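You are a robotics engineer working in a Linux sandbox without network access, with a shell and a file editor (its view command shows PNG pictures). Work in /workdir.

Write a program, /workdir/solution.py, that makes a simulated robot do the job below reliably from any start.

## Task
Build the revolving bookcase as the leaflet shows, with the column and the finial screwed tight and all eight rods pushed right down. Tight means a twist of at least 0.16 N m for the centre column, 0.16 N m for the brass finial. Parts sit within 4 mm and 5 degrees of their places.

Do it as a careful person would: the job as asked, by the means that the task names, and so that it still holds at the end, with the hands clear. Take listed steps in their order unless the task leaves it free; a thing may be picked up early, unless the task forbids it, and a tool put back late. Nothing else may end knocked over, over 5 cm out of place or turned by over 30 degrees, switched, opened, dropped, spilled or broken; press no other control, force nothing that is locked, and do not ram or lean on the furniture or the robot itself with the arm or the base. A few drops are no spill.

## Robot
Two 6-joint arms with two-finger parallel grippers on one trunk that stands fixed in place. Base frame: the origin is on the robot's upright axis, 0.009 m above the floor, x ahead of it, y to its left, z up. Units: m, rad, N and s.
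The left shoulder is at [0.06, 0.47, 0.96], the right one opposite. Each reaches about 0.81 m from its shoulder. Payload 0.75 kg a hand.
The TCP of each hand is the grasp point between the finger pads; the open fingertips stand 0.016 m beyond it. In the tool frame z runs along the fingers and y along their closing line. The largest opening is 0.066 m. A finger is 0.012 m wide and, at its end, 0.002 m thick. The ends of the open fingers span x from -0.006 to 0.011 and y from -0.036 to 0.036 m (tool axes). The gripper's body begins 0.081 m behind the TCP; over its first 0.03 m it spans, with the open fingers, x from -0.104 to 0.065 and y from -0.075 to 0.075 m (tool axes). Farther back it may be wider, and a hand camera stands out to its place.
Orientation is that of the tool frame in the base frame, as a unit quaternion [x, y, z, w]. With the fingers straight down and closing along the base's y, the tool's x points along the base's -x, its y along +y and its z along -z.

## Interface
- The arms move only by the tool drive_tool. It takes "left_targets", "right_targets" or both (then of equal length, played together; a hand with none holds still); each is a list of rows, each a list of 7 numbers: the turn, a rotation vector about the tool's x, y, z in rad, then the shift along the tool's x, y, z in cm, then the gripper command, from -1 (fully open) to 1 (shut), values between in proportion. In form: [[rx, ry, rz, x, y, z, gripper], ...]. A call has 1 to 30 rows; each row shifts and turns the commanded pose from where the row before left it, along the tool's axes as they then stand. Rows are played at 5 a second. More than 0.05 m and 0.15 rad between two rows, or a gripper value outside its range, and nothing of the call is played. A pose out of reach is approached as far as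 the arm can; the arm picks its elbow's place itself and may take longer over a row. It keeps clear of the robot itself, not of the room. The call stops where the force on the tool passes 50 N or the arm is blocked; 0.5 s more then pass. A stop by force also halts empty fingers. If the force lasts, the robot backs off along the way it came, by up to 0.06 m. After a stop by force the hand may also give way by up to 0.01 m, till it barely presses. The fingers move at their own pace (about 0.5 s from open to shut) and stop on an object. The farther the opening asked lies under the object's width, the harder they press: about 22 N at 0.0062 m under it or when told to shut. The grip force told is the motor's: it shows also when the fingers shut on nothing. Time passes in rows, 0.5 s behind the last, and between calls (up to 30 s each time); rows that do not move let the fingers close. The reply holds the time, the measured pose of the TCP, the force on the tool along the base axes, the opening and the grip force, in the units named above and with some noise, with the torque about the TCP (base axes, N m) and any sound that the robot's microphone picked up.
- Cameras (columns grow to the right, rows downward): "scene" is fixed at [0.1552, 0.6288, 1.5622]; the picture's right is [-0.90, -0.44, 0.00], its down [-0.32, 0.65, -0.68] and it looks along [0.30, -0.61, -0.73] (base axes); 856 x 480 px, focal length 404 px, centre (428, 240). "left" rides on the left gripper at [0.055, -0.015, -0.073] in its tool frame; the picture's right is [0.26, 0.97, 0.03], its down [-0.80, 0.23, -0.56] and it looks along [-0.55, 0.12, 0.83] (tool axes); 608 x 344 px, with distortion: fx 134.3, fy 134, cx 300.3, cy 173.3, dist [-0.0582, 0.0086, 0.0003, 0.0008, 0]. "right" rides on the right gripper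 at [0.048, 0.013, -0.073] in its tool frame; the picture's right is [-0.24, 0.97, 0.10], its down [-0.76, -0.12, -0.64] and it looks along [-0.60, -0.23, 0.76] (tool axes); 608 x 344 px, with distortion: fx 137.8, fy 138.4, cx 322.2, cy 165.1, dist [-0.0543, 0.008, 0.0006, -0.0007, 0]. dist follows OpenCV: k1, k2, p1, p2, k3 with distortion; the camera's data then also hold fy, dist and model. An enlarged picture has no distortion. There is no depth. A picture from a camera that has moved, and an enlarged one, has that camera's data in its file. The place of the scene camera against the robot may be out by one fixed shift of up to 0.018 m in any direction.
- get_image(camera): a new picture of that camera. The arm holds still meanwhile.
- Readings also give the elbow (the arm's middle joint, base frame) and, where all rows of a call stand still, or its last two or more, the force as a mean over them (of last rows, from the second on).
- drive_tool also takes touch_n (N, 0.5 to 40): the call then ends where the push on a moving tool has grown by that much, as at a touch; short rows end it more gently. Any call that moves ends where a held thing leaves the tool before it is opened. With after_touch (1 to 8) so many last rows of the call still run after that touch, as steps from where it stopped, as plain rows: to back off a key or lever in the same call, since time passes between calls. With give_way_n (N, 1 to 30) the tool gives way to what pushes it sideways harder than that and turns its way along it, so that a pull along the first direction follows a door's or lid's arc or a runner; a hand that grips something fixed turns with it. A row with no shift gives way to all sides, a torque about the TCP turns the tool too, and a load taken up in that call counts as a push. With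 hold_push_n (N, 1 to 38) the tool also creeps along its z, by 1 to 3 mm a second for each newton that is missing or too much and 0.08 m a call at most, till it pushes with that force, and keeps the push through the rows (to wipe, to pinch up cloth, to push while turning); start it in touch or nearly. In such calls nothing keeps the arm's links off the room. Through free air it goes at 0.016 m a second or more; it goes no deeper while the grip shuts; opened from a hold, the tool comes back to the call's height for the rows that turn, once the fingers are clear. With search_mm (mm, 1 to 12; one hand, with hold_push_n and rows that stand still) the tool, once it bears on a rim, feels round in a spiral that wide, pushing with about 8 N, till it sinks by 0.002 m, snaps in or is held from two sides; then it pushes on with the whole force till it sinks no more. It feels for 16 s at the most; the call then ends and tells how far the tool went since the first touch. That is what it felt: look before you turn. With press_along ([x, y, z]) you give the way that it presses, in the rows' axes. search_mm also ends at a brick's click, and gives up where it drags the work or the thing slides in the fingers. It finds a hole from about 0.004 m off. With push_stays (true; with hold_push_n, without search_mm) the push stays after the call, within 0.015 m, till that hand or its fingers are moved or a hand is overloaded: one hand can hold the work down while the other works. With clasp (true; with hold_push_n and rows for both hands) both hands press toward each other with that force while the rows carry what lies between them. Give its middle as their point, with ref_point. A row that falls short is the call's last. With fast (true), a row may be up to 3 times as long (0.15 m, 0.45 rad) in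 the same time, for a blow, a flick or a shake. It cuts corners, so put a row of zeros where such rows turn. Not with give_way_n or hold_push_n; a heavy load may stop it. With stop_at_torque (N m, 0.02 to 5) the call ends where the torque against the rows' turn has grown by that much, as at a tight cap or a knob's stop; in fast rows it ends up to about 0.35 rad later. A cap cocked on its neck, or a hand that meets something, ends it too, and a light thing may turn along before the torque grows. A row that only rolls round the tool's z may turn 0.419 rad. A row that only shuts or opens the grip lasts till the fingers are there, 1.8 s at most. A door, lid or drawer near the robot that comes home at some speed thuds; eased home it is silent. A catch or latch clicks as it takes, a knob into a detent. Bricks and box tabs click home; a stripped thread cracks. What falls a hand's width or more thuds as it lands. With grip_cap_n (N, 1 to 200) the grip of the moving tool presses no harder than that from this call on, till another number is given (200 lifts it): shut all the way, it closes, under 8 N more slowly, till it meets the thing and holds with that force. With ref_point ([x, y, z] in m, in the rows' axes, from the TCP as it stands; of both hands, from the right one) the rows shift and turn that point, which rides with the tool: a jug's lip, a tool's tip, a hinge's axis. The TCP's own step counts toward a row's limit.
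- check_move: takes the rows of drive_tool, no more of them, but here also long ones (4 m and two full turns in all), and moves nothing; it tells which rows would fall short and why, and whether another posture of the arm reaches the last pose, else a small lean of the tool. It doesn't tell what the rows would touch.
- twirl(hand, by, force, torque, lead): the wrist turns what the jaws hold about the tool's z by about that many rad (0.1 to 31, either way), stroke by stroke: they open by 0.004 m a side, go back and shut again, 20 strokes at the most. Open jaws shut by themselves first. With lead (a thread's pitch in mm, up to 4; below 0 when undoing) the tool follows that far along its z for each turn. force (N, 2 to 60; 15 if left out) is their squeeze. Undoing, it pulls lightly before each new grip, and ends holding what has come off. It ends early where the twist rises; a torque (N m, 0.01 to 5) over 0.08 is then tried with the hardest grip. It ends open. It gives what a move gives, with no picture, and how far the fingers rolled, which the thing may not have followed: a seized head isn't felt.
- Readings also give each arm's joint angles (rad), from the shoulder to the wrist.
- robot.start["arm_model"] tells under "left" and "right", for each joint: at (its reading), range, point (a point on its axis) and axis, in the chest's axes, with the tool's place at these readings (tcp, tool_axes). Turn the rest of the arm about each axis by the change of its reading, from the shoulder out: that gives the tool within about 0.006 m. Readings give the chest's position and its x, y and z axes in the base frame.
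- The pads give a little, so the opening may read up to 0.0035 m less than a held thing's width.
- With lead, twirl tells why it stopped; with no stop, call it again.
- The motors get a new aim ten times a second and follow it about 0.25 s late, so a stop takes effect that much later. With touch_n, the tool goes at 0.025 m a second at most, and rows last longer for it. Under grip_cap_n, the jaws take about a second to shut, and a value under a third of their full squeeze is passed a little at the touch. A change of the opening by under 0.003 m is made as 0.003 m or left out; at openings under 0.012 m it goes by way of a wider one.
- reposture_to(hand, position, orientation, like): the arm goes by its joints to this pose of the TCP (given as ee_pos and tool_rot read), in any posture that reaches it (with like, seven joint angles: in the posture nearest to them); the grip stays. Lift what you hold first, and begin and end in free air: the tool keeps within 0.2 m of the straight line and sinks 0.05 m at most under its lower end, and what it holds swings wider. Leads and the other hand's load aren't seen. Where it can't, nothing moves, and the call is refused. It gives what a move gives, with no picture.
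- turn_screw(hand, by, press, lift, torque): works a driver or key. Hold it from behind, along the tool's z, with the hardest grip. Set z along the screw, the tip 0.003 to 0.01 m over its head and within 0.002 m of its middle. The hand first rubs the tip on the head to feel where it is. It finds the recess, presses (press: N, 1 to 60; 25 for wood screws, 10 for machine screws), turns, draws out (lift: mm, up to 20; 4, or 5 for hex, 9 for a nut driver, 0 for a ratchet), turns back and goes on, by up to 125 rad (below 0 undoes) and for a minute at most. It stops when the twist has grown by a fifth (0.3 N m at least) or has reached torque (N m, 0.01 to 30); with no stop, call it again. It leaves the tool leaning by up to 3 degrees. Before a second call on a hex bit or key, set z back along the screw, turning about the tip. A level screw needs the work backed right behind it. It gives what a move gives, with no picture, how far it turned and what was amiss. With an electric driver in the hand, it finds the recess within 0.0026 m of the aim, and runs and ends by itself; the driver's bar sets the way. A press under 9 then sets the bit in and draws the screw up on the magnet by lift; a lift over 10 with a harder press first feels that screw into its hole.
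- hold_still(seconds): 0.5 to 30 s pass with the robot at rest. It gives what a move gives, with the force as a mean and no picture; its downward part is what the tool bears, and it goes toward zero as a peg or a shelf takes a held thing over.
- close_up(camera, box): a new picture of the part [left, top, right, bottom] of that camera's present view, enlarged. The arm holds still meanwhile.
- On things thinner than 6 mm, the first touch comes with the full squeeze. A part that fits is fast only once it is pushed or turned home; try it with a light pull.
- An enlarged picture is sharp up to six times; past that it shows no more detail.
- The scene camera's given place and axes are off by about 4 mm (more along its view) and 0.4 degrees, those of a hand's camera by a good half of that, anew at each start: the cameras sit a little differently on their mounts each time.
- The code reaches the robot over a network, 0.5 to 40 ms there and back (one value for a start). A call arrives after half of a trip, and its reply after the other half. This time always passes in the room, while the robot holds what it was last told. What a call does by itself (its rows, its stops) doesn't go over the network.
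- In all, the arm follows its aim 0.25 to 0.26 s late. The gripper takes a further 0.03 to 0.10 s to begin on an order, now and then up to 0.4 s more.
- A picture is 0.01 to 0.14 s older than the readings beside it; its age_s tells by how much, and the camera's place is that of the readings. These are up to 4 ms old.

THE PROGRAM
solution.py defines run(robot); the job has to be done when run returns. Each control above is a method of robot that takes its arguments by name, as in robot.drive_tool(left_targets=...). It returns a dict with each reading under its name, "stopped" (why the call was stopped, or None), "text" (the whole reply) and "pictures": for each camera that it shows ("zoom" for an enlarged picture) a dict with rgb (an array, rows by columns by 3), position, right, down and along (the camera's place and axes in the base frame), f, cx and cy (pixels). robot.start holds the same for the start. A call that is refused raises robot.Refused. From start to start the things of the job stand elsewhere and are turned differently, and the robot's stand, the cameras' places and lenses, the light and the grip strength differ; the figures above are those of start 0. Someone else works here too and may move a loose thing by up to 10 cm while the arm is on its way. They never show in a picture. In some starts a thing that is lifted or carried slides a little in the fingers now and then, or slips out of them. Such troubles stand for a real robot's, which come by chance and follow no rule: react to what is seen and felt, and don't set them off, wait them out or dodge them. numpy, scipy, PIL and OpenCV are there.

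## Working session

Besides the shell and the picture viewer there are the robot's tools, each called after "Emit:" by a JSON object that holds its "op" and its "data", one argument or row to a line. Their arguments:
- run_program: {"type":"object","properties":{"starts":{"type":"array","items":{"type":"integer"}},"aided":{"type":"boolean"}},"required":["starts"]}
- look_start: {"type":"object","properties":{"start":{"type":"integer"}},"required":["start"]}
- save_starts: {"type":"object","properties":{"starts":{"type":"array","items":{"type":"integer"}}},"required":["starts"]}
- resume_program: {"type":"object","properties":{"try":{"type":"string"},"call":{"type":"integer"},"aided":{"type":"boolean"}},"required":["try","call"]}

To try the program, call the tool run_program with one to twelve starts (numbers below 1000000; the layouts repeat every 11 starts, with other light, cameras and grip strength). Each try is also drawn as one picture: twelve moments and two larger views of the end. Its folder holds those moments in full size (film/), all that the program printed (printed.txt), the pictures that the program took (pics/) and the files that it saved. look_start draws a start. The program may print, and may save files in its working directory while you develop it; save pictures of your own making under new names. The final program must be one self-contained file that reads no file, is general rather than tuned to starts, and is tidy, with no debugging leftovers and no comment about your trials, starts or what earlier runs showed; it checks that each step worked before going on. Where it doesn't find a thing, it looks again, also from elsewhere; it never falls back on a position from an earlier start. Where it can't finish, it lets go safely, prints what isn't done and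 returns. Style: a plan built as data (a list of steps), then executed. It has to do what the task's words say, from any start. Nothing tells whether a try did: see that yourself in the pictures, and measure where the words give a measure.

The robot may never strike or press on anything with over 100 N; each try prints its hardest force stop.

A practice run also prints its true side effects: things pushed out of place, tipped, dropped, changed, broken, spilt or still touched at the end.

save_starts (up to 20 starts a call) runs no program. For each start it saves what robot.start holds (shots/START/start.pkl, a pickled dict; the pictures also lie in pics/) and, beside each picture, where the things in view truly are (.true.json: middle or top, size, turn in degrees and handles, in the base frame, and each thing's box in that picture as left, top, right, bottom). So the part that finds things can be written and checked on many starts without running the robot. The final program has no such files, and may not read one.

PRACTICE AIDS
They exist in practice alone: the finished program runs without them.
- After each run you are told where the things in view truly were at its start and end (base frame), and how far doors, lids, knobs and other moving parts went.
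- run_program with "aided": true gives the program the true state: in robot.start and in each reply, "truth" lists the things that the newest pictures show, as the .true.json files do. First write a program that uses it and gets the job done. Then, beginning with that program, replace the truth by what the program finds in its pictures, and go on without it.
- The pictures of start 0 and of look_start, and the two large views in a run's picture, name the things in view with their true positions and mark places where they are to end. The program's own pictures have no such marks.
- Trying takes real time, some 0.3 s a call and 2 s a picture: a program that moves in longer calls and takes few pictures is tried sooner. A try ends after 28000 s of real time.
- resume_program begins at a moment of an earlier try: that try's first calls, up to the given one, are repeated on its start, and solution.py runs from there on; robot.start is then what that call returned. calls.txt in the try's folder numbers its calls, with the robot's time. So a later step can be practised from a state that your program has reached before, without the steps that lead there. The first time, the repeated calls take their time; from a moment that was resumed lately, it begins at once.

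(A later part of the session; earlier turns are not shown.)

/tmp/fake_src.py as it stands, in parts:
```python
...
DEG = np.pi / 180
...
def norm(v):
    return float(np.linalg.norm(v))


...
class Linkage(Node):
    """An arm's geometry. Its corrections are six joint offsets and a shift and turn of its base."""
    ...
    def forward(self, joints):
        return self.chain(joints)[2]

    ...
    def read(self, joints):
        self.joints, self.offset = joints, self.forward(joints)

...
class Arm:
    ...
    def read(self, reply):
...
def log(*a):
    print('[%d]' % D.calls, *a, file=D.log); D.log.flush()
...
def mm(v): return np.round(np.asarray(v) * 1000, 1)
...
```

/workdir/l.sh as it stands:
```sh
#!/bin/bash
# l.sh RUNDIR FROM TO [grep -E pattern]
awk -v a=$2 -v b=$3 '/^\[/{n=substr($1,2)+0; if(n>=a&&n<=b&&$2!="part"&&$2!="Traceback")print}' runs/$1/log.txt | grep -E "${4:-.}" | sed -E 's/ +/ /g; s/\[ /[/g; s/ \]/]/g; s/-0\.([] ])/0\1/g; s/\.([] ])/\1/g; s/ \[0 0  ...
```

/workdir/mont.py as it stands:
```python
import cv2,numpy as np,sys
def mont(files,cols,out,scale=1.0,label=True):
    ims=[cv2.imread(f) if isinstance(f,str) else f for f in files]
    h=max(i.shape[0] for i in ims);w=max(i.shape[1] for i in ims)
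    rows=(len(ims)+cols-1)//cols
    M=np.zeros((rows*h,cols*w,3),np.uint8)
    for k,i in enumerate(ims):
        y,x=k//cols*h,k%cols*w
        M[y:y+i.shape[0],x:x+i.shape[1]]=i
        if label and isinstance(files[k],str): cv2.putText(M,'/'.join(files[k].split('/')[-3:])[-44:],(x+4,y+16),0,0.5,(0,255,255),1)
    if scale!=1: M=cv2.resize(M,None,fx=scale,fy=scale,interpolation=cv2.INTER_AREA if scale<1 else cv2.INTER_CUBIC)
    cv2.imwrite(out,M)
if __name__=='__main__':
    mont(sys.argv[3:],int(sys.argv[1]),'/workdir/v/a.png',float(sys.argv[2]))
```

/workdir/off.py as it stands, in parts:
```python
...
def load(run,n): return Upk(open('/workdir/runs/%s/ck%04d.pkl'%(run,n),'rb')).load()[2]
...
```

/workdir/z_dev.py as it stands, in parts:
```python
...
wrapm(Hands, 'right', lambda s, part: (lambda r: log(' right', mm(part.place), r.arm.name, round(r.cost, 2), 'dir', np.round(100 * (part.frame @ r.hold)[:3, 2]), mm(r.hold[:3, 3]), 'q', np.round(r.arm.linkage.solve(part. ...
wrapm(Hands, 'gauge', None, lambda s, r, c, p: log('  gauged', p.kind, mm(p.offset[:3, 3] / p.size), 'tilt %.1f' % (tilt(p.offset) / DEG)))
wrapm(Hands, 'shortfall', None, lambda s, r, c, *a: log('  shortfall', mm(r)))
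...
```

Emit:
{"op": "run_program", "data": {
  "starts": [198,199,200,201,202,203,204,205,206,207,208,214]
}}

```text
start 198: the program ran to its end; ended at 1611 s after 951 calls; force stops 0; side effects: none; picture: runs/033_start198/film.png
truly, at the start (base frame, m): bookcase foot middle [0.53, -0.109, 0.774], turned 161.0 degrees; bearing ring middle [0.274, -0.015, 0.735], turned -139.0 degrees; grooved shelf middle [0.351, 0.274, 0.75], turned -85.0 degrees; partition middle [0.539, 0.309, 0.815], turned -80.0 degrees; partition middle [0.585, 0.318, 0.815], turned -80.0 degrees; partition middle [0.563, 0.175, 0.815], turned -80.0 degrees; partition middle [0.609, 0.183, 0.815], turned -80.0 degrees; top board middle [0.333, -0.352, 0.744], turned -92.0 degrees; gallery rod middle [0.514, -0.269, 0.828], turned -77.0 degrees; gallery rod middle [0.558, -0.259, 0.828], turned -77.0 degrees; gallery rod middle [0.525, -0.316, 0.828], turned -77.0 degrees; gallery rod middle [0.569, -0.306, 0.828], turned -77.0 degrees; gallery rod middle [0.537, -0.364, 0.828], turned -77.0 degrees; gallery rod middle [0.58, -0.354, 0.828], turned -77.0 degrees; gallery rod middle [0.548, -0.412, 0.828], turned -77.0 degrees; gallery rod middle [0.591, -0.401, 0.828], turned -77.0 degrees
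truly, at the end (base frame, m): bookcase foot middle [0.393, -0.011, 0.774], turned 150.0 degrees; bearing ring middle [0.271, -0.08, 0.735], turned -137.0 degrees; grooved shelf middle [0.351, 0.274, 0.75], turned -85.0 degrees; partition middle [0.539, 0.309, 0.815], turned -80.0 degrees; partition middle [0.585, 0.318, 0.815], turned -80.0 degrees; partition middle [0.563, 0.175, 0.815], turned -80.0 degrees; partition middle [0.609, 0.183, 0.815], turned -80.0 degrees; top board middle [0.333, -0.352, 0.744], turned -92.0 degrees; gallery rod middle [0.514, -0.269, 0.828], turned -77.0 degrees; gallery rod middle [0.558, -0.259, 0.828], turned -77.0 degrees; gallery rod middle [0.525, -0.316, 0.828], turned -77.0 degrees; gallery rod middle [0.569, -0.306, 0.828], turned -77.0 degrees; gallery rod middle [0.537, -0.364, 0.828], turned -77.0 degrees; gallery rod middle [0.58, -0.354, 0.828], turned -77.0 degrees; gallery rod middle [0.548, -0.412, 0.828], turned -77.0 degrees; gallery rod middle [0.591, -0.401, 0.828], turned -77.0 degrees
foot within reach: the foot does not come
foot within reach: the foot does not come
foot within reach: the foot does not come
foot within reach: the foot does not come
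foot within reach: the foot does not come
foot within reach: the foot does not come
foot within reach: the foot does not come
foot within reach: the foot does not come
Not done: foot within reach; ring on the spindle; shelf on the spindle; column screwed tight; partition 1 in its groove; partition 2 in its groove; partition 3 in its groove; partition 4 in its groove; partitions upright; top board on the pin; rod 1 pushed down; rod 2 pushed down; rod 3 pushed down; rod 4 pushed down; rod 5 pushed down; rod 6 pushed down; rod 7 pushed down; rod 8 pushed down; finial screwed tight; everything in its place

start 199: the program ran to its end; ended at 2822 s after 1963 calls; force stops 0; side effects: none; picture: runs/033_start199/film.png
truly, at the start (base frame, m): bookcase foot middle [0.453, 0.025, 0.782], turned -102.0 degrees; bearing ring middle [0.293, 0.059, 0.741], turned -9.0 degrees; grooved shelf middle [0.358, 0.34, 0.757], turned -86.0 degrees; partition middle [0.512, 0.407, 0.827], turned -87.0 degrees; partition middle [0.562, 0.41, 0.827], turned -87.0 degrees; partition middle [0.52, 0.26, 0.827], turned -87.0 degrees; partition middle [0.57, 0.263, 0.827], turned -87.0 degrees; top board middle [0.408, -0.282, 0.751], turned 16.0 degrees; gallery rod middle [0.578, -0.121, 0.841], turned -93.0 degrees; gallery rod middle [0.626, -0.123, 0.841], turned -93.0 degrees; gallery rod middle [0.575, -0.173, 0.841], turned -93.0 degrees; gallery rod middle [0.623, -0.176, 0.841], turned -93.0 degrees; gallery rod middle [0.572, -0.226, 0.841], turned -93.0 degrees; gallery rod middle [0.621, -0.228, 0.841], turned -93.0 degrees; gallery rod middle [0.57, -0.279, 0.841], turned -93.0 degrees; gallery rod middle [0.618, -0.281, 0.841], turned -93.0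 degrees
truly, at the end (base frame, m): bookcase foot middle [0.337, 0.013, 0.782], turned -122.0 degrees; bearing ring middle [0.337, 0.013, 0.768], turned -11.0 degrees; grooved shelf middle [0.337, 0.012, 0.795], turned -111.0 degrees; partition middle [0.284, 0.004, 0.867], turned -21.0 degrees; partition middle [0.329, 0.065, 0.867], turned 69.0 degrees; partition middle [0.393, 0.027, 0.867], turned -21.0 degrees; partition middle [0.346, -0.041, 0.867], turned 69.0 degrees; top board middle [0.337, 0.012, 0.967], turned 159.0 degrees; gallery rod middle [0.278, 0.146, 0.882], turned -100.0 degrees; gallery rod middle [0.318, -0.25, 0.741], turned -33.0 degrees; gallery rod middle [0.47, 0.071, 0.882], turned 170.0 degrees; gallery rod middle [0.219, -0.007, 0.882], turned -22.0 degrees; gallery rod middle [0.356, -0.106, 0.882], turned 58.0 degrees; gallery rod middle [0.318, 0.13, 0.882], turned -95.0 degrees; gallery rod middle [0.396, -0.121, 0.882], turned 103.0 degrees; gallery rod middle [0.455, 0.031, 0.882], turned 170.0 degrees
top board on the pin: stopped in row 6 (right hand): the arm was blocked; the commanded pose is now the measured one
top board on the pin: stopped in row 7 (right hand): the arm was blocked; the commanded pose is now the measured one
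top board on the pin: stopped in row 6 (right hand): the arm was blocked; the commanded pose is now the measured one
top board on the pin: a pose is out of reach
rod 8 pushed down: test drop
rod 8 pushed down: <lambda>() takes 4 positional arguments but 5 were given
rod 8 pushed down: <lambda>() takes 4 positional arguments but 5 were given
rod 8 pushed down: <lambda>() takes 4 positional arguments but 5 were given
FAILED Abort('<lambda>() takes 4 positional arguments but 5 were given')

start 200: the program ran to its end; ended at 2586 s after 1705 calls; force stops 0; side effects: none; picture: runs/033_start200/film.png
truly, at the start (base frame, m): bookcase foot middle [0.545, -0.105, 0.776], turned -130.0 degrees; bearing ring middle [0.424, -0.283, 0.738], turned 14.0 degrees; grooved shelf middle [0.413, 0.197, 0.752], turned -99.0 degrees; partition middle [0.605, 0.239, 0.817], turned -84.0 degrees; partition middle [0.652, 0.244, 0.817], turned -84.0 degrees; partition middle [0.62, 0.104, 0.817], turned -84.0 degrees; partition middle [0.666, 0.109, 0.817], turned -84.0 degrees; top board middle [0.394, -0.455, 0.746], turned -93.0 degrees; gallery rod middle [0.573, -0.291, 0.83], turned -98.0 degrees; gallery rod middle [0.617, -0.297, 0.83], turned -98.0 degrees; gallery rod middle [0.566, -0.339, 0.83], turned -98.0 degrees; gallery rod middle [0.61, -0.345, 0.83], turned -98.0 degrees; gallery rod middle [0.559, -0.387, 0.83], turned -98.0 degrees; gallery rod middle [0.603, -0.393, 0.83], turned -98.0 degrees; gallery rod middle [0.552, -0.435, 0.83], turned -98.0 degrees; gallery rod middle [0.596, -0.441, 0.83], turned -98.0 degrees
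truly, at the end (base frame, m): bookcase foot middle [0.343, 0.027, 0.776], turned -135.0 degrees; bearing ring middle [0.343, 0.027, 0.763], turned -10.0 degrees; grooved shelf middle [0.343, 0.027, 0.787], turned 158.0 degrees; partition middle [0.336, 0.076, 0.854], turned -112.0 degrees; partition middle [0.392, 0.034, 0.854], turned 158.0 degrees; partition middle [0.35, -0.022, 0.854], turned 68.0 degrees; partition middle [0.291, 0.015, 0.853], turned -22.0 degrees; top board middle [0.344, 0.028, 0.946], turned -21.0 degrees; gallery rod middle [0.327, 0.137, 0.868], turned -117.0 degrees; gallery rod middle [0.425, -0.388, 0.738], turned -44.0 degrees; gallery rod middle [0.453, 0.044, 0.868], turned 156.0 degrees; gallery rod middle [0.234, 0.011, 0.868], turned -20.0 degrees; gallery rod middle [0.36, -0.082, 0.868], turned 80.0 degrees; gallery rod middle [0.29, 0.151, 0.868], turned -96.0 degrees; gallery rod middle [0.397, -0.096, 0.868], turned 84.0 degrees; gallery rod middle [0.467, 0.081, 0.868], turned 170.0 degrees
make room: the finial is not where it was
make room: <lambda>() takes 4 positional arguments but 5 were given
rod 8 pushed down: test drop
rod 8 pushed down: <lambda>() takes 4 positional arguments but 5 were given
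rod 8 pushed down: <lambda>() takes 4 positional arguments but 5 were given
rod 8 pushed down: <lambda>() takes 4 positional arguments but 5 were given
FAILED Abort('<lambda>() takes 4 positional arguments but 5 were given')

start 201: the program ran to its end; ended at 2190 s after 1481 calls; force stops 0; side effects: none; picture: runs/033_start201/film.png
truly, at the start (base frame, m): bookcase foot middle [0.435, -0.101, 0.78], turned 0.0 degrees; bearing ring middle [0.492, 0.032, 0.743], turned -14.0 degrees; grooved shelf middle [0.357, 0.253, 0.757], turned -86.0 degrees; partition middle [0.509, 0.299, 0.819], turned -69.0 degrees; partition middle [0.551, 0.315, 0.819], turned -69.0 degrees; partition middle [0.555, 0.177, 0.819], turned -69.0 degrees; partition middle [0.597, 0.193, 0.819], turned -69.0 degrees; top board middle [0.379, -0.384, 0.751], turned -161.0 degrees; gallery rod middle [0.531, -0.262, 0.832], turned -81.0 degrees; gallery rod middle [0.574, -0.256, 0.832], turned -81.0 degrees; gallery rod middle [0.538, -0.309, 0.832], turned -81.0 degrees; gallery rod middle [0.581, -0.302, 0.832], turned -81.0 degrees; gallery rod middle [0.545, -0.355, 0.832], turned -81.0 degrees; gallery rod middle [0.588, -0.348, 0.832], turned -81.0 degrees; gallery rod middle [0.552, -0.401, 0.832], turned -81.0 degrees; gallery rod middle [0.595, -0.395, 0.832], turned -81.0 degrees
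truly, at the end (base frame, m): bookcase foot middle [0.337, 0.028, 0.78], turned -12.0 degrees; bearing ring middle [0.337, 0.028, 0.767], turned 163.0 degrees; grooved shelf middle [0.337, 0.028, 0.791], turned -21.0 degrees; partition middle [0.344, -0.019, 0.855], turned 69.0 degrees; partition middle [0.29, 0.021, 0.855], turned -21.0 degrees; partition middle [0.329, 0.076, 0.855], turned -111.0 degrees; partition middle [0.384, 0.036, 0.855], turned 159.0 degrees; top board middle [0.337, 0.029, 0.945], turned -21.0 degrees; gallery rod middle [0.285, 0.147, 0.868], turned -80.0 degrees; gallery rod middle [0.575, -0.257, 0.832], turned -82.0 degrees; gallery rod middle [0.321, 0.133, 0.868], turned -113.0 degrees; gallery rod middle [0.582, -0.303, 0.832], turned -82.0 degrees; gallery rod middle [0.442, 0.045, 0.868], turned 154.0 degrees; gallery rod middle [0.536, -0.496, 0.743], turned -140.0 degrees; gallery rod middle [0.456, 0.081, 0.868], turned 175.0 degrees; gallery rod middle [0.232, 0.011, 0.87], turned -24.0 degrees
rod 6 pushed down: stopped in row 9 (right hand): the held thing left the tool; the commanded pose is now the measured one
rod 6 pushed down: <lambda>() takes 4 positional arguments but 5 were given
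rod 6 pushed down: <lambda>() takes 4 positional arguments but 5 were given
rod 6 pushed down: <lambda>() takes 4 positional arguments but 5 were given
rod 6 pushed down: <lambda>() takes 4 positional arguments but 5 were given
FAILED Abort('<lambda>() takes 4 positional arguments but 5 were given')

start 202: the program ran to its end; ended at 2505 s after 1753 calls; force stops 0; side effects: none; picture: runs/033_start202/film.png
truly, at the start (base frame, m): bookcase foot middle [0.551, 0.019, 0.786], turned 8.0 degrees; bearing ring middle [0.343, 0.182, 0.748], turned -100.0 degrees; grooved shelf middle [0.418, 0.331, 0.763], turned -96.0 degrees; partition middle [0.608, 0.432, 0.826], turned -95.0 degrees; partition middle [0.654, 0.429, 0.826], turned -95.0 degrees; partition middle [0.597, 0.299, 0.826], turned -95.0 degrees; partition middle [0.643, 0.295, 0.826], turned -95.0 degrees; top board middle [0.356, -0.248, 0.757], turned -176.0 degrees; gallery rod middle [0.534, -0.215, 0.839], turned -93.0 degrees; gallery rod middle [0.577, -0.217, 0.839], turned -93.0 degrees; gallery rod middle [0.531, -0.263, 0.839], turned -93.0 degrees; gallery rod middle [0.575, -0.265, 0.839], turned -93.0 degrees; gallery rod middle [0.528, -0.31, 0.839], turned -93.0 degrees; gallery rod middle [0.572, -0.313, 0.839], turned -93.0 degrees; gallery rod middle [0.526, -0.358, 0.839], turned -93.0 degrees; gallery rod middle [0.57, -0.36, 0.839], turned -93.0 degrees
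truly, at the end (base frame, m): bookcase foot middle [0.336, 0.034, 0.786], turned 15.0 degrees; bearing ring middle [0.336, 0.034, 0.773], turned -106.0 degrees; grooved shelf middle [0.337, 0.034, 0.797], turned 67.0 degrees; partition middle [0.386, 0.039, 0.862], turned 156.0 degrees; partition middle [0.288, 0.028, 0.862], turned -24.0 degrees; partition middle [0.342, -0.015, 0.862], turned 66.0 degrees; partition middle [0.331, 0.083, 0.862], turned -114.0 degrees; top board middle [0.337, 0.034, 0.954], turned 66.0 degrees; gallery rod middle [0.348, -0.074, 0.877], turned 64.0 degrees; gallery rod middle [0.525, -0.304, 0.786], turned 44.0 degrees; gallery rod middle [0.461, 0.081, 0.877], turned 171.0 degrees; gallery rod middle [0.213, -0.013, 0.877], turned -9.0 degrees; gallery rod middle [0.289, 0.158, 0.877], turned -98.0 degrees; gallery rod middle [0.384, -0.09, 0.877], turned 81.0 degrees; gallery rod middle [0.325, 0.142, 0.877], turned -96.0 degrees; gallery rod middle [0.445, 0.045, 0.877], turned 172.0 degrees
rod 8 pushed down: test drop
rod 8 pushed down: <lambda>() takes 4 positional arguments but 5 were given
rod 8 pushed down: <lambda>() takes 4 positional arguments but 5 were given
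rod 8 pushed down: <lambda>() takes 4 positional arguments but 5 were given
rod 8 pushed down: <lambda>() takes 4 positional arguments but 5 were given
FAILED Abort('<lambda>() takes 4 positional arguments but 5 were given')

start 203: the program ran to its end; ended at 3407 s after 2035 calls; force stops 0; side effects: none; picture: runs/033_start203/film.png
truly, at the start (base frame, m): bookcase foot middle [0.541, -0.154, 0.789], turned -99.0 degrees; bearing ring middle [0.383, -0.139, 0.751], turned -19.0 degrees; grooved shelf middle [0.367, 0.204, 0.766], turned -79.0 degrees; partition middle [0.597, 0.195, 0.83], turned -109.0 degrees; partition middle [0.641, 0.18, 0.83], turned -109.0 degrees; partition middle [0.553, 0.068, 0.83], turned -109.0 degrees; partition middle [0.597, 0.053, 0.83], turned -109.0 degrees; top board middle [0.391, -0.406, 0.76], turned -84.0 degrees; gallery rod middle [0.558, -0.291, 0.843], turned -96.0 degrees; gallery rod middle [0.602, -0.296, 0.843], turned -96.0 degrees; gallery rod middle [0.556, -0.338, 0.843], turned -96.0 degrees; gallery rod middle [0.597, -0.345, 0.843], turned -96.0 degrees; gallery rod middle [0.551, -0.389, 0.843], turned -96.0 degrees; gallery rod middle [0.592, -0.392, 0.843], turned -96.0 degrees; gallery rod middle [0.546, -0.434, 0.843], turned -96.0 degrees; gallery rod middle [0.588, -0.438, 0.843], turned -96.0 degrees
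truly, at the end (base frame, m): bookcase foot middle [0.34, 0.028, 0.789], turned -111.0 degrees; bearing ring middle [0.34, 0.028, 0.776], turned -32.0 degrees; grooved shelf middle [0.34, 0.028, 0.8], turned 160.0 degrees; partition middle [0.326, 0.079, 0.866], turned -110.0 degrees; partition middle [0.354, -0.023, 0.866], turned 70.0 degrees; partition middle [0.389, 0.037, 0.866], turned 160.0 degrees; partition middle [0.29, 0.015, 0.866], turned -20.0 degrees; top board middle [0.34, 0.028, 0.959], turned -20.0 degrees; gallery rod middle [0.321, 0.136, 0.881], turned -118.0 degrees; gallery rod middle [0.448, 0.047, 0.881], turned 159.0 degrees; gallery rod middle [0.233, 0.01, 0.881], turned -3.0 degrees; gallery rod middle [0.359, -0.08, 0.881], turned 84.0 degrees; gallery rod middle [0.284, 0.15, 0.881], turned -98.0 degrees; gallery rod middle [0.396, -0.093, 0.881], turned 81.0 degrees; gallery rod middle [0.462, 0.085, 0.881], turned 176.0 degrees; centre column middle [0.34, 0.028, 0.901], turned -61.0 degrees
partition 4 in its groove: the partition is not where it was
rod 8 pushed down: test drop
rod 8 pushed down: <lambda>() takes 4 positional arguments but 5 were given
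rod 8 pushed down: <lambda>() takes 4 positional arguments but 5 were given
rod 8 pushed down: <lambda>() takes 4 positional arguments but 5 were given
rod 8 pushed down: <lambda>() takes 4 positional arguments but 5 were given
FAILED Abort('<lambda>() takes 4 positional arguments but 5 were given')

start 204: the program ran to its end; ended at 3690 s after 2031 calls; force stops 0; side effects: none; picture: runs/033_start204/film.png
truly, at the start (base frame, m): bookcase foot middle [0.507, 0.05, 0.781], turned -171.0 degrees; bearing ring middle [0.337, 0.051, 0.743], turned -158.0 degrees; grooved shelf middle [0.323, 0.388, 0.758], turned -88.0 degrees; partition middle [0.51, 0.408, 0.822], turned -87.0 degrees; partition middle [0.556, 0.411, 0.822], turned -87.0 degrees; partition middle [0.518, 0.273, 0.822], turned -87.0 degrees; partition middle [0.564, 0.276, 0.822], turned -87.0 degrees; top board middle [0.34, -0.238, 0.752], turned 93.0 degrees; gallery rod middle [0.493, -0.135, 0.835], turned -91.0 degrees; gallery rod middle [0.538, -0.136, 0.835], turned -91.0 degrees; gallery rod middle [0.492, -0.184, 0.835], turned -91.0 degrees; gallery rod middle [0.537, -0.185, 0.835], turned -91.0 degrees; gallery rod middle [0.491, -0.232, 0.835], turned -91.0 degrees; gallery rod middle [0.536, -0.233, 0.835], turned -91.0 degrees; gallery rod middle [0.491, -0.28, 0.835], turned -91.0 degrees; gallery rod middle [0.535, -0.281, 0.835], turned -91.0 degrees
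truly, at the end (base frame, m): bookcase foot middle [0.334, 0.03, 0.781], turned -176.0 degrees; bearing ring middle [0.334, 0.03, 0.768], turned -157.0 degrees; grooved shelf middle [0.335, 0.03, 0.793], turned 67.0 degrees; partition middle [0.383, 0.037, 0.859], turned 157.0 degrees; partition middle [0.283, 0.019, 0.859], turned 157.0 degrees; partition middle [0.341, -0.018, 0.859], turned 67.0 degrees; partition middle [0.323, 0.082, 0.859], turned -113.0 degrees; top board middle [0.335, 0.03, 0.951], turned 68.0 degrees; gallery rod middle [0.349, -0.078, 0.873], turned 53.0 degrees; gallery rod middle [0.339, -0.151, 0.773], turned 5.0 degrees; gallery rod middle [0.443, 0.045, 0.873], turned 156.0 degrees; gallery rod middle [0.211, -0.021, 0.873], turned -11.0 degrees; gallery rod middle [0.283, 0.154, 0.873], turned -97.0 degrees; gallery rod middle [0.386, -0.093, 0.873], turned 101.0 degrees; gallery rod middle [0.32, 0.139, 0.873], turned -113.0 degrees; gallery rod middle [0.458, 0.082, 0.873], turned 164.0 degrees
rod 8 pushed down: test drop
rod 8 pushed down: <lambda>() takes 4 positional arguments but 5 were given
rod 8 pushed down: <lambda>() takes 4 positional arguments but 5 were given
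rod 8 pushed down: <lambda>() takes 4 positional arguments but 5 were given
rod 8 pushed down: <lambda>() takes 4 positional arguments but 5 were given
FAILED Abort('<lambda>() takes 4 positional arguments but 5 were given')

start 205: the program ran to its end; ended at 2633 s after 1772 calls; force stops 0; side effects: none; picture: runs/033_start205/film.png
truly, at the start (base frame, m): bookcase foot middle [0.531, 0.0, 0.781], turned 80.0 degrees; bearing ring middle [0.268, -0.002, 0.74], turned 40.0 degrees; grooved shelf middle [0.357, 0.282, 0.755], turned -94.0 degrees; partition middle [0.525, 0.379, 0.825], turned -83.0 degrees; partition middle [0.575, 0.385, 0.825], turned -83.0 degrees; partition middle [0.544, 0.233, 0.825], turned -83.0 degrees; partition middle [0.594, 0.239, 0.825], turned -83.0 degrees; top board middle [0.298, -0.295, 0.749], turned -96.0 degrees; gallery rod middle [0.544, -0.232, 0.84], turned -99.0 degrees; gallery rod middle [0.592, -0.239, 0.84], turned -99.0 degrees; gallery rod middle [0.536, -0.284, 0.84], turned -99.0 degrees; gallery rod middle [0.584, -0.291, 0.84], turned -99.0 degrees; gallery rod middle [0.529, -0.336, 0.84], turned -99.0 degrees; gallery rod middle [0.576, -0.343, 0.84], turned -99.0 degrees; gallery rod middle [0.521, -0.387, 0.84], turned -99.0 degrees; gallery rod middle [0.568, -0.395, 0.84], turned -99.0 degrees
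truly, at the end (base frame, m): bookcase foot middle [0.352, 0.044, 0.781], turned 84.0 degrees; bearing ring middle [0.353, 0.044, 0.767], turned -124.0 degrees; grooved shelf middle [0.353, 0.044, 0.793], turned 65.0 degrees; partition middle [0.406, 0.048, 0.865], turned 155.0 degrees; partition middle [0.357, -0.01, 0.865], turned 65.0 degrees; partition middle [0.299, 0.039, 0.865], turned -25.0 degrees; partition middle [0.348, 0.097, 0.865], turned -115.0 degrees; top board middle [0.353, 0.044, 0.965], turned 65.0 degrees; gallery rod middle [0.363, -0.074, 0.88], turned 65.0 degrees; gallery rod middle [0.436, -0.3, 0.74], turned -42.0 degrees; gallery rod middle [0.489, 0.094, 0.88], turned 173.0 degrees; gallery rod middle [0.216, -0.006, 0.881], turned -11.0 degrees; gallery rod middle [0.303, 0.181, 0.88], turned -102.0 degrees; gallery rod middle [0.403, -0.093, 0.88], turned 80.0 degrees; gallery rod middle [0.342, 0.162, 0.88], turned -94.0 degrees; gallery rod middle [0.471, 0.055, 0.88], turned 170.0 degrees
rod 8 pushed down: test drop
rod 8 pushed down: <lambda>() takes 4 positional arguments but 5 were given
rod 8 pushed down: <lambda>() takes 4 positional arguments but 5 were given
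rod 8 pushed down: <lambda>() takes 4 positional arguments but 5 were given
rod 8 pushed down: <lambda>() takes 4 positional arguments but 5 were given
FAILED Abort('<lambda>() takes 4 positional arguments but 5 were given')

start 206: the program ran to its end; ended at 5140 s after 2485 calls; force stops 0; side effects: none; picture: runs/033_start206/film.png
truly, at the start (base frame, m): bookcase foot middle [0.536, -0.03, 0.784], turned -30.0 degrees; bearing ring middle [0.336, -0.144, 0.745], turned -148.0 degrees; grooved shelf middle [0.346, 0.267, 0.76], turned -90.0 degrees; partition middle [0.523, 0.365, 0.826], turned -88.0 degrees; partition middle [0.571, 0.366, 0.826], turned -88.0 degrees; partition middle [0.527, 0.225, 0.826], turned -88.0 degrees; partition middle [0.575, 0.226, 0.826], turned -88.0 degrees; top board middle [0.328, -0.32, 0.754], turned -86.0 degrees; gallery rod middle [0.498, -0.233, 0.84], turned -77.0 degrees; gallery rod middle [0.543, -0.223, 0.84], turned -77.0 degrees; gallery rod middle [0.509, -0.282, 0.84], turned -77.0 degrees; gallery rod middle [0.554, -0.272, 0.84], turned -77.0 degrees; gallery rod middle [0.52, -0.331, 0.84], turned -77.0 degrees; gallery rod middle [0.565, -0.321, 0.84], turned -77.0 degrees; gallery rod middle [0.531, -0.379, 0.84], turned -77.0 degrees; gallery rod middle [0.576, -0.369, 0.84], turned -77.0 degrees
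truly, at the end (base frame, m): bookcase foot middle [0.342, 0.041, 0.784], turned -75.0 degrees; bearing ring middle [0.342, 0.042, 0.771], turned -172.0 degrees; grooved shelf middle [0.342, 0.042, 0.796], turned -111.0 degrees; partition middle [0.291, 0.035, 0.864], turned -22.0 degrees; partition middle [0.335, 0.093, 0.864], turned 68.0 degrees; partition middle [0.35, -0.009, 0.864], turned -112.0 degrees; partition middle [0.393, 0.049, 0.864], turned 158.0 degrees; top board middle [0.342, 0.042, 0.96], turned 157.0 degrees; gallery rod middle [0.455, 0.057, 0.879], turned 179.0 degrees; gallery rod middle [0.245, -0.041, 0.879], turned -16.0 degrees; gallery rod middle [0.47, 0.095, 0.879], turned -166.0 degrees; gallery rod middle [0.214, -0.011, 0.879], turned 7.0 degrees; gallery rod middle [0.327, 0.155, 0.879], turned -98.0 degrees; gallery rod middle [0.357, -0.071, 0.879], turned 82.0 degrees; gallery rod middle [0.289, 0.17, 0.879], turned -79.0 degrees; gallery rod middle [0.395, -0.086, 0.879], turned 100.0 degrees
rod 8 pushed down: test drop
rod 8 pushed down: the rod is nowhere to be seen
rod 8 pushed down: the rod is nowhere to be seen
rod 8 pushed down: <lambda>() takes 4 positional arguments but 5 were given
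rod 8 pushed down: the rod is nowhere to be seen
FAILED Abort('<lambda>() takes 4 positional arguments but 5 were given')

start 207: the program ran to its end; ended at 2866 s after 1983 calls; force stops 0; side effects: none; picture: runs/033_start207/film.png
truly, at the start (base frame, m): bookcase foot middle [0.522, -0.014, 0.775], turned 5.0 degrees; bearing ring middle [0.36, 0.01, 0.736], turned 110.0 degrees; grooved shelf middle [0.405, 0.334, 0.751], turned -94.0 degrees; partition middle [0.566, 0.34, 0.817], turned -85.0 degrees; partition middle [0.613, 0.344, 0.817], turned -85.0 degrees; partition middle [0.577, 0.203, 0.817], turned -85.0 degrees; partition middle [0.624, 0.207, 0.817], turned -85.0 degrees; top board middle [0.383, -0.316, 0.745], turned 88.0 degrees; gallery rod middle [0.546, -0.178, 0.83], turned -91.0 degrees; gallery rod middle [0.591, -0.182, 0.83], turned -91.0 degrees; gallery rod middle [0.545, -0.227, 0.83], turned -91.0 degrees; gallery rod middle [0.59, -0.228, 0.83], turned -91.0 degrees; gallery rod middle [0.544, -0.276, 0.83], turned -91.0 degrees; gallery rod middle [0.589, -0.277, 0.83], turned -91.0 degrees; gallery rod middle [0.543, -0.325, 0.83], turned -91.0 degrees; gallery rod middle [0.588, -0.326, 0.83], turned -91.0 degrees
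truly, at the end (base frame, m): bookcase foot middle [0.343, 0.037, 0.775], turned -4.0 degrees; bearing ring middle [0.344, 0.037, 0.762], turned 128.0 degrees; grooved shelf middle [0.344, 0.037, 0.787], turned -109.0 degrees; partition middle [0.295, 0.027, 0.854], turned -19.0 degrees; partition middle [0.334, 0.087, 0.854], turned -109.0 degrees; partition middle [0.393, 0.047, 0.854], turned 161.0 degrees; partition middle [0.354, -0.012, 0.854], turned 71.0 degrees; top board middle [0.344, 0.038, 0.948], turned 162.0 degrees; gallery rod middle [0.283, 0.159, 0.869], turned -95.0 degrees; gallery rod middle [0.168, -0.144, 0.05], turned -93.0 degrees; gallery rod middle [0.454, 0.06, 0.869], turned 156.0 degrees; gallery rod middle [0.235, 0.015, 0.869], turned -21.0 degrees; gallery rod middle [0.367, -0.072, 0.869], turned 65.0 degrees; gallery rod middle [0.321, 0.147, 0.869], turned -116.0 degrees; gallery rod middle [0.405, -0.085, 0.869], turned 85.0 degrees; gallery rod middle [0.467, 0.098, 0.869], turned 173.0 degrees
rod 8 pushed down: test drop
rod 8 pushed down: <lambda>() takes 4 positional arguments but 5 were given
rod 8 pushed down: <lambda>() takes 4 positional arguments but 5 were given
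rod 8 pushed down: <lambda>() takes 4 positional arguments but 5 were given
rod 8 pushed down: <lambda>() takes 4 positional arguments but 5 were given
FAILED Abort('<lambda>() takes 4 positional arguments but 5 were given')

start 208: the program ran to its end; ended at 3071 s after 1986 calls; force stops 0; side effects: rv rod1 on the floor; picture: runs/033_start208/film.png
truly, at the start (base frame, m): bookcase foot middle [0.534, -0.046, 0.774], turned 46.0 degrees; bearing ring middle [0.254, 0.04, 0.735], turned 62.0 degrees; grooved shelf middle [0.373, 0.274, 0.75], turned -76.0 degrees; partition middle [0.563, 0.374, 0.816], turned -93.0 degrees; partition middle [0.61, 0.372, 0.816], turned -93.0 degrees; partition middle [0.556, 0.236, 0.816], turned -93.0 degrees; partition middle [0.604, 0.233, 0.816], turned -93.0 degrees; top board middle [0.366, -0.375, 0.744], turned -101.0 degrees; gallery rod middle [0.539, -0.246, 0.83], turned -85.0 degrees; gallery rod middle [0.585, -0.243, 0.83], turned -85.0 degrees; gallery rod middle [0.543, -0.296, 0.83], turned -85.0 degrees; gallery rod middle [0.589, -0.292, 0.83], turned -85.0 degrees; gallery rod middle [0.547, -0.345, 0.83], turned -85.0 degrees; gallery rod middle [0.593, -0.342, 0.83], turned -85.0 degrees; gallery rod middle [0.552, -0.395, 0.83], turned -85.0 degrees; gallery rod middle [0.597, -0.391, 0.83], turned -85.0 degrees
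truly, at the end (base frame, m): bookcase foot middle [0.342, 0.036, 0.774], turned 40.0 degrees; bearing ring middle [0.342, 0.036, 0.761], turned -10.0 degrees; grooved shelf middle [0.342, 0.035, 0.786], turned -105.0 degrees; partition middle [0.293, 0.022, 0.854], turned -14.0 degrees; partition middle [0.392, 0.055, 0.854], turned 165.0 degrees; partition middle [0.329, 0.084, 0.854], turned -104.0 degrees; partition middle [0.355, -0.013, 0.854], turned 76.0 degrees; top board middle [0.342, 0.036, 0.949], turned 165.0 degrees; gallery rod middle [0.461, 0.105, 0.868], turned -162.0 degrees; gallery rod middle [0.451, 0.066, 0.868], turned 177.0 degrees; gallery rod middle [0.234, 0.005, 0.868], turned 3.0 degrees; gallery rod middle [0.373, -0.073, 0.868], turned 87.0 degrees; gallery rod middle [0.272, 0.155, 0.868], turned -73.0 degrees; gallery rod middle [0.412, -0.084, 0.868], turned 109.0 degrees; gallery rod middle [0.312, 0.144, 0.868], turned -95.0 degrees; centre column middle [0.342, 0.036, 0.89], turned -117.0 degrees
make room: nothing bears the column here
rod 8 pushed down: test drop
rod 8 pushed down: <lambda>() takes 4 positional arguments but 5 were given
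rod 8 pushed down: <lambda>() takes 4 positional arguments but 5 were given
rod 8 pushed down: <lambda>() takes 4 positional arguments but 5 were given
rod 8 pushed down: <lambda>() takes 4 positional arguments but 5 were given
FAILED Abort('<lambda>() takes 4 positional arguments but 5 were given')

start 214: the program ran to its end; ended at 2494 s after 1732 calls; force stops 0; side effects: none; picture: runs/033_start214/film.png
truly, at the start (base frame, m): bookcase foot middle [0.541, -0.154, 0.789], turned -99.0 degrees; bearing ring middle [0.383, -0.139, 0.751], turned -19.0 degrees; grooved shelf middle [0.367, 0.204, 0.766], turned -79.0 degrees; partition middle [0.597, 0.195, 0.83], turned -109.0 degrees; partition middle [0.641, 0.18, 0.83], turned -109.0 degrees; partition middle [0.553, 0.068, 0.83], turned -109.0 degrees; partition middle [0.597, 0.053, 0.83], turned -109.0 degrees; top board middle [0.391, -0.406, 0.76], turned -84.0 degrees; gallery rod middle [0.558, -0.291, 0.843], turned -96.0 degrees; gallery rod middle [0.602, -0.296, 0.843], turned -96.0 degrees; gallery rod middle [0.556, -0.338, 0.843], turned -96.0 degrees; gallery rod middle [0.597, -0.345, 0.843], turned -96.0 degrees; gallery rod middle [0.551, -0.389, 0.843], turned -96.0 degrees; gallery rod middle [0.592, -0.392, 0.843], turned -96.0 degrees; gallery rod middle [0.546, -0.434, 0.843], turned -96.0 degrees; gallery rod middle [0.588, -0.438, 0.843], turned -96.0 degrees
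truly, at the end (base frame, m): bookcase foot middle [0.341, 0.037, 0.789], turned -104.0 degrees; bearing ring middle [0.341, 0.036, 0.776], turned -97.0 degrees; grooved shelf middle [0.341, 0.037, 0.8], turned 161.0 degrees; partition middle [0.391, 0.052, 0.866], turned 161.0 degrees; partition middle [0.35, -0.012, 0.866], turned 71.0 degrees; partition middle [0.332, 0.085, 0.866], turned -109.0 degrees; partition middle [0.29, 0.022, 0.866], turned -19.0 degrees; top board middle [0.342, 0.037, 0.959], turned -21.0 degrees; gallery rod middle [0.37, -0.389, 0.751], turned -60.0 degrees; gallery rod middle [0.45, 0.056, 0.881], turned 159.0 degrees; gallery rod middle [0.233, 0.018, 0.881], turned -6.0 degrees; gallery rod middle [0.361, -0.071, 0.881], turned 83.0 degrees; gallery rod middle [0.285, 0.158, 0.881], turned -93.0 degrees; gallery rod middle [0.398, -0.085, 0.881], turned 83.0 degrees; gallery rod middle [0.463, 0.093, 0.881], turned 174.0 degrees; centre column middle [0.341, 0.037, 0.901], turned -56.0 degrees
partition 1 in its groove: the partition is not as it was in the fingers
partition 3 in its groove: the partition is not as it was in the fingers
partition 4 in its groove: the partition is not where it was
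partition 4 in its groove: the partition is not where it was
partition 4 in its groove: the partition is not where it was
rod 8 pushed down: test drop
rod 8 pushed down: <lambda>() takes 4 positional arguments but 5 were given
rod 8 pushed down: <lambda>() takes 4 positional arguments but 5 were given
FAILED Abort('<lambda>() takes 4 positional arguments but 5 were given')
```

```bash
cd /workdir; sed -i "s/lambda s, r, c, p: log('  gauged'/lambda s, r, c, p, *a: log('  gauged'/" z_dev.py; ./l.sh 033_start198 200 330 'STEP|take|jaws|obs .* foot|YIE' | head -40; for s in 199 200 201 202 203 204 205 206 207 208 214; do echo -n "$s:$(grep -c 'take foot' runs/033_start$s/log.txt) "; done
```

```text
[201] jaws left 53.6 moved [.2 0 .1] F [.8 -.1 .5]
[203] take ring [274.3 -10.4 731.5] right 1.13 dir [0 0 -100] [1.5 2.6 18.8]
[216] jaws right 39.2 moved [-.5 .2 0] F [0 -.3 .7]
[230] jaws right 64.0 moved F [.7 1.1 -.2]
[232] STEP 4 foot within reach t 416 cpu 38
[232] take foot [530.5 -103.2 731.3] right .11 dir [9 15 -98] [.5 .8 53]
[234] obs right foot .96 (.96 n227 s1.5) [.1 -.1 -.2] [0 0 .2]
[236] obs right foot .96 (.96 n227 s.6)
[239] obs right foot .95 (.95 n193 s.9)
[241] jaws right 11.5 moved [.3 -.4 -.7] F [-5.4 -3.3 1.4]
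[247] jaws right 43.7 moved [4.1 -3 .3] F [-.7 0 -.3]
[249] obs right foot .94 (.94 n217 s1.1) [-3.9 3.2 0]
[249] take foot [504.1 -94.1 731.1] right .15 dir [12 12 -98] [.7 .7 53]
[251] obs right foot .95 (.95 n237 s.9) [-.1 .1 0]
[253] obs right foot .96 (.96 n228 s.8) [0 .1 0]
[255] obs right foot .92 (.92 n189 s.5)
[258] jaws right 11.5 moved [.4 -.5 0] F [-3.4 -3.1 0]
[264] jaws right 43.7 moved [-.9 -.5 .4] F [-2.5 -2.1 -1.4]
[266] obs right foot .95 (.95 n212 s.5) [1.8 1.1 0]
[266] take foot [490 -90.3 731] right .09 dir [0 0 -100] [1.4 1.4 52.7]
[268] obs right foot .93 (.93 n226 s.5)
[270] obs right foot .93 (.93 n234 s.6) [-.1 0 0]
[272] obs right foot .92 (.92 n199 s.8)
[275] jaws right 11.5 moved [.5 -.2 .1] F [-2.4 -2.6 1.4]
[281] jaws right 43.7 moved [3.9 -3.9 .1] F [.3 .6 -1]
[283] obs right foot .89 (.89 n204 s1.4) [-3.5 5.7 0]
[283] take foot [466.5 -76.2 731] right .05 dir [0 0 -100] [1.4 1.4 52.7]
[285] obs right foot .94 (.94 n225 s.4) [-.1 0 0]
[287] obs right foot .96 (.96 n233 s.7) [0 .1 0]
[290] obs right foot .93 (.93 n202 s.5)
[292] jaws right 11.5 moved [.3 -.4 0] F [-1.9 -1.8 .4]
[298] jaws right 43.7 moved F [.6 .7 -.1]
[300] obs right foot .92 (.92 n202 s.4) [.7 .3 0]
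[300] take foot [451.5 -64.4 731] right .04 dir [0 0 -100] [1.4 1.4 52.7]
[302] obs right foot .94 (.94 n228 s.7) [0 .1 0]
[304] obs right foot .94 (.94 n230 s.7) [-.1 0 0]
[306] obs right foot .94 (.94 n198 s.5)
[308] jaws right 11.5 moved [1.2 .4 .4] F [-4.8 -5.1 1.1]
[314] jaws right 43.7 moved [.1 -.1 0] F [.7 .3 .3]
[316] obs right foot .96 (.96 n202 s.3) [.4 0 0]
199:1 200:1 201:1 202:1 203:1 204:1 205:1 206:1 207:1 208:3 214:1 
```

View /workdir/runs/033_start198/film.png

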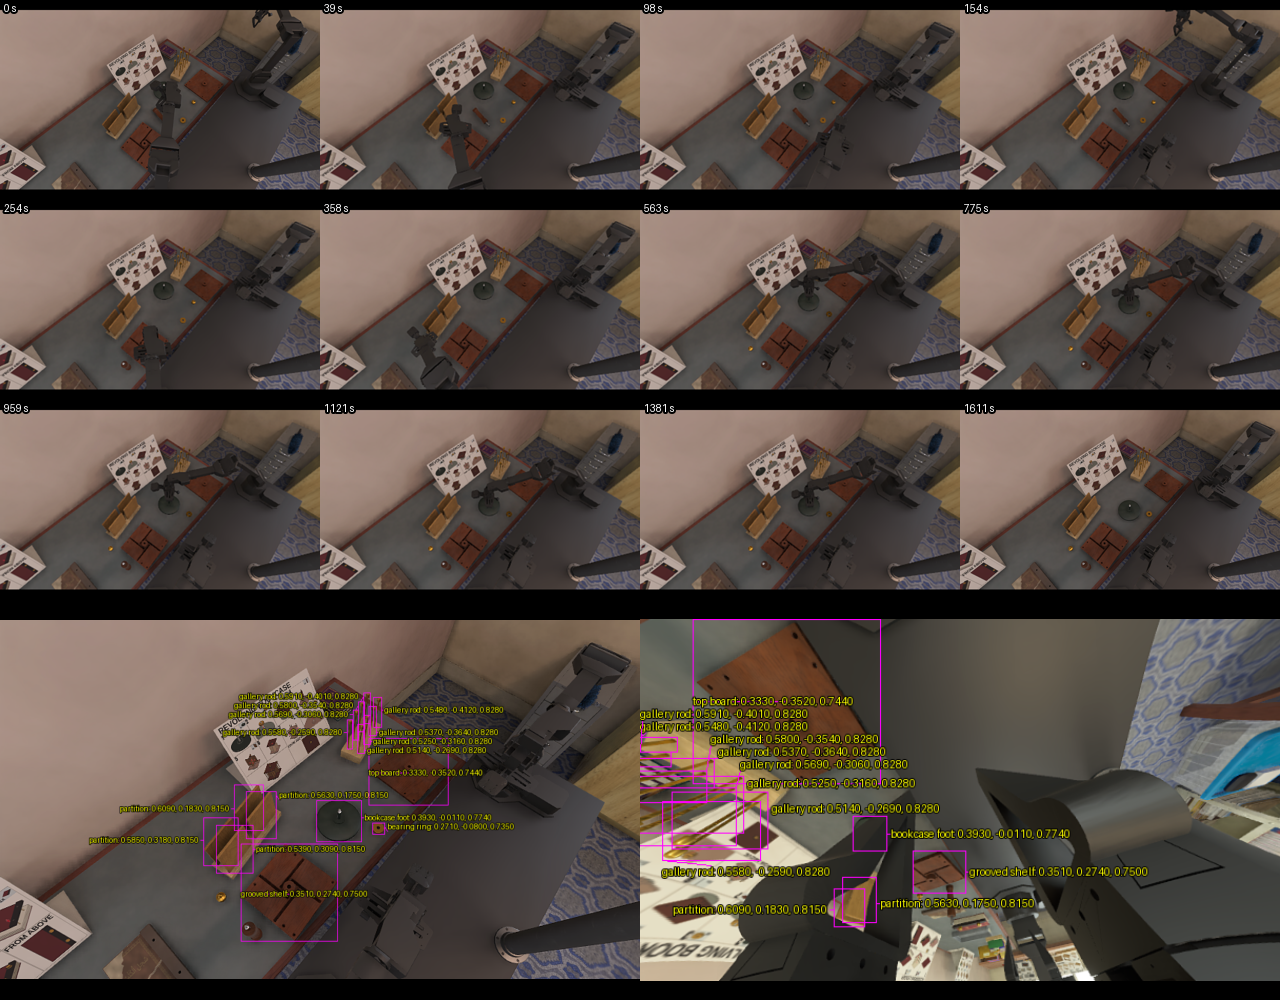

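```bash
cd /workdir && cat > t6.py <<'E'
from off import *
import re
for s in (198,208,199,200,201,202,203,204,205,206,207):
    r='033_start%d'%s;data=pickle.load(open('runs/%s/data.pkl'%r,'rb'));t=open('runs/%s/log.txt'%r).read()
    ns=[int(x) for x in re.findall(r'\[(\d+)\]\s+take foot',t)]
    for n in (ns[:1]+ns[10:11]):
        rows=[d for d in data if n<d['n']<n+28 and d['w']<.015][:7 if s==198 else 12]
        L=Linkage(np.array([.06,.47*(1 if rows[0]['h']=='left' else -1),.96]))
        if s==198:
          for d in rows: print(s,d['n'],mm(L.forward(d['q'])[:3,3]),'lead',mm(L.forward(d['aim'])[:3,3]-L.forward(d['q'])[:3,3]),d['f'],mm(d['w']),np.round((d['aim']-d['q'])/DEG,1))
        else: print(s,[round(norm(d['f'][:2])) for d in rows],[round(d['f'][2]) for d in rows],max(round(1000*norm(L.forward(d['aim'])[:3,3]-L.forward(d['q'])[:3,3])) for d in rows))
E
timeout 100 python3 t6.py
```

```text
198 241 [ 531.1 -109.4  787. ] lead [-2.5 -0.4 -9.3] [-5.4  -3.27  1.38] 11.5 [ 0.1  1.1 -0.4 -0.1  0.3  0.1]
198 242 [ 530.  -110.   787.2] lead [-18.2  17.5  10.2] [21.   4.8 -4.4] 11.5 [ 2.2 -1.6  1.1  0.8  0.6  0.1]
198 243 [ 525.  -110.7  787.1] lead [-26.2  27.4  10.2] [21.8 -1.  -3.2] 11.5 [ 3.2 -1.5  0.9  1.6  0.8  0.2]
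198 244 [ 515.6 -107.6  787.1] lead [-30.7  33.2  10. ] [21.4 -3.5 -2.6] 11.5 [ 3.8 -1.4  0.9  2.2  0.4  0.2]
198 245 [ 508.6 -103.6  787.1] lead [-39.3  39.7   9.8] [22.9 -3.4 -2.7] 11.5 [ 4.9 -1.4  0.8  2.1  0.8  0.3]
198 246 [ 503.5 -100.6  786.3] lead [ 5.1 -3.   0.8] [-5.7 -1.1 -2.4] 11.5 [-0.5 -0.  -0.1 -0.  -0.4 -0.4]
198 258 [504.5 -99.9 786.2] lead [-2.6  0.6 -8.4] [-3.38 -3.08  0.02] 11.5 [ 0.2  0.9 -0.1 -0.  -0.2  0.1]
198 430 [434.1 -56.2 785.6] lead [-0.  -1.5 -8.6] [-4.69 -4.02  0.72] 11.5 [-0.1  1.1 -0.5  0.1  0.1  0.1]
198 431 [433.6 -55.9 785.5] lead [-20.4  15.5  -7.7] [  3.9 -10.9   0.4] 11.5 [ 2.1  0.8 -0.   1.4 -0.2  0.2]
198 432 [428.9 -50.7 786.3] lead [-22.4  27.3  12.9] [  5.2 -12.9  -3.6] 11.8 [ 2.8 -1.2 -0.2  2.3 -0.6 -0.1]
198 433 [426.1 -47.5 786.4] lead [-37.7  29.8  -8.7] [  8.7 -18.7   3. ] 11.8 [ 4.1  1.2 -0.6  2.6 -0.1  0.4]
198 434 [426.3 -47.3 786.4] lead [-50.2  40.7  -8.9] [  3.8 -26.6   6.2] 11.8 [ 5.7  1.3 -0.7  2.6 -0.5  0.3]
198 435 [426.6 -47.5 786. ] lead [-0.3  0.2  0.4] [-0.6 -0.7  1.8] 11.8 [ 0. -0.  0.  0.  0.  0.]
198 446 [427.  -47.8 786.1] lead [-0.8 -1.7 -8.8] [-4.38 -4.3   0.53] 11.5 [ 0.   1.  -0.2 -0.2 -0.   0.4]
208 [0, 19, 18, 17, 17, 13, 12, 14, 13, 13, 19, 18] [2, -4, -4, -1, -2, 0, 1, 0, 0, 0, 1, 2] 71
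199 [1, 10, 9, 7, 9, 8, 0] [2, 0, -1, 0, 0, -1, -5] 17
200 [2, 12, 15, 13, 12, 10, 9, 10, 9, 5, 12, 12] [4, -2, -1, -1, -2, -2, -2, 0, -1, -3, 2, 3] 31
201 [4, 11, 11, 13, 13, 14, 13, 13, 12, 3, 4, 3] [1, 1, 2, 2, 1, 1, 1, 2, 4, -6, -7, -15] 29
202 [10, 20, 21, 19, 19, 20, 19, 18, 19, 18, 17, 17] [1, -6, -7, -6, -6, -1, 0, -1, 0, 0, -1, -1] 34
203 [2, 12, 10, 9, 9, 8, 4, 10, 9, 10, 11, 10] [4, -1, -1, -2, -3, -3, -9, 0, 1, 1, 1, 0] 24
204 [3, 17, 19, 17, 16, 16, 16, 16, 14, 16, 5] [0, -1, 0, 0, -1, 0, 0, 0, 0, -1, -1] 30
205 [7, 19, 17, 16, 14, 13, 13, 12, 11, 12, 2] [2, -2, -2, -2, -1, 0, 0, -1, -1, -3, -2] 32
206 [8, 15, 15, 10, 11, 10, 11, 8, 10, 10, 9, 3] [1, -4, -2, -2, -2, -1, -1, -2, -1, -1, -3, -3] 28
207 [5, 8, 7, 8, 7, 7, 6, 7, 6, 1] [1, -1, -2, -3, -3, -2, -2, -2, -3, -3] 17
```

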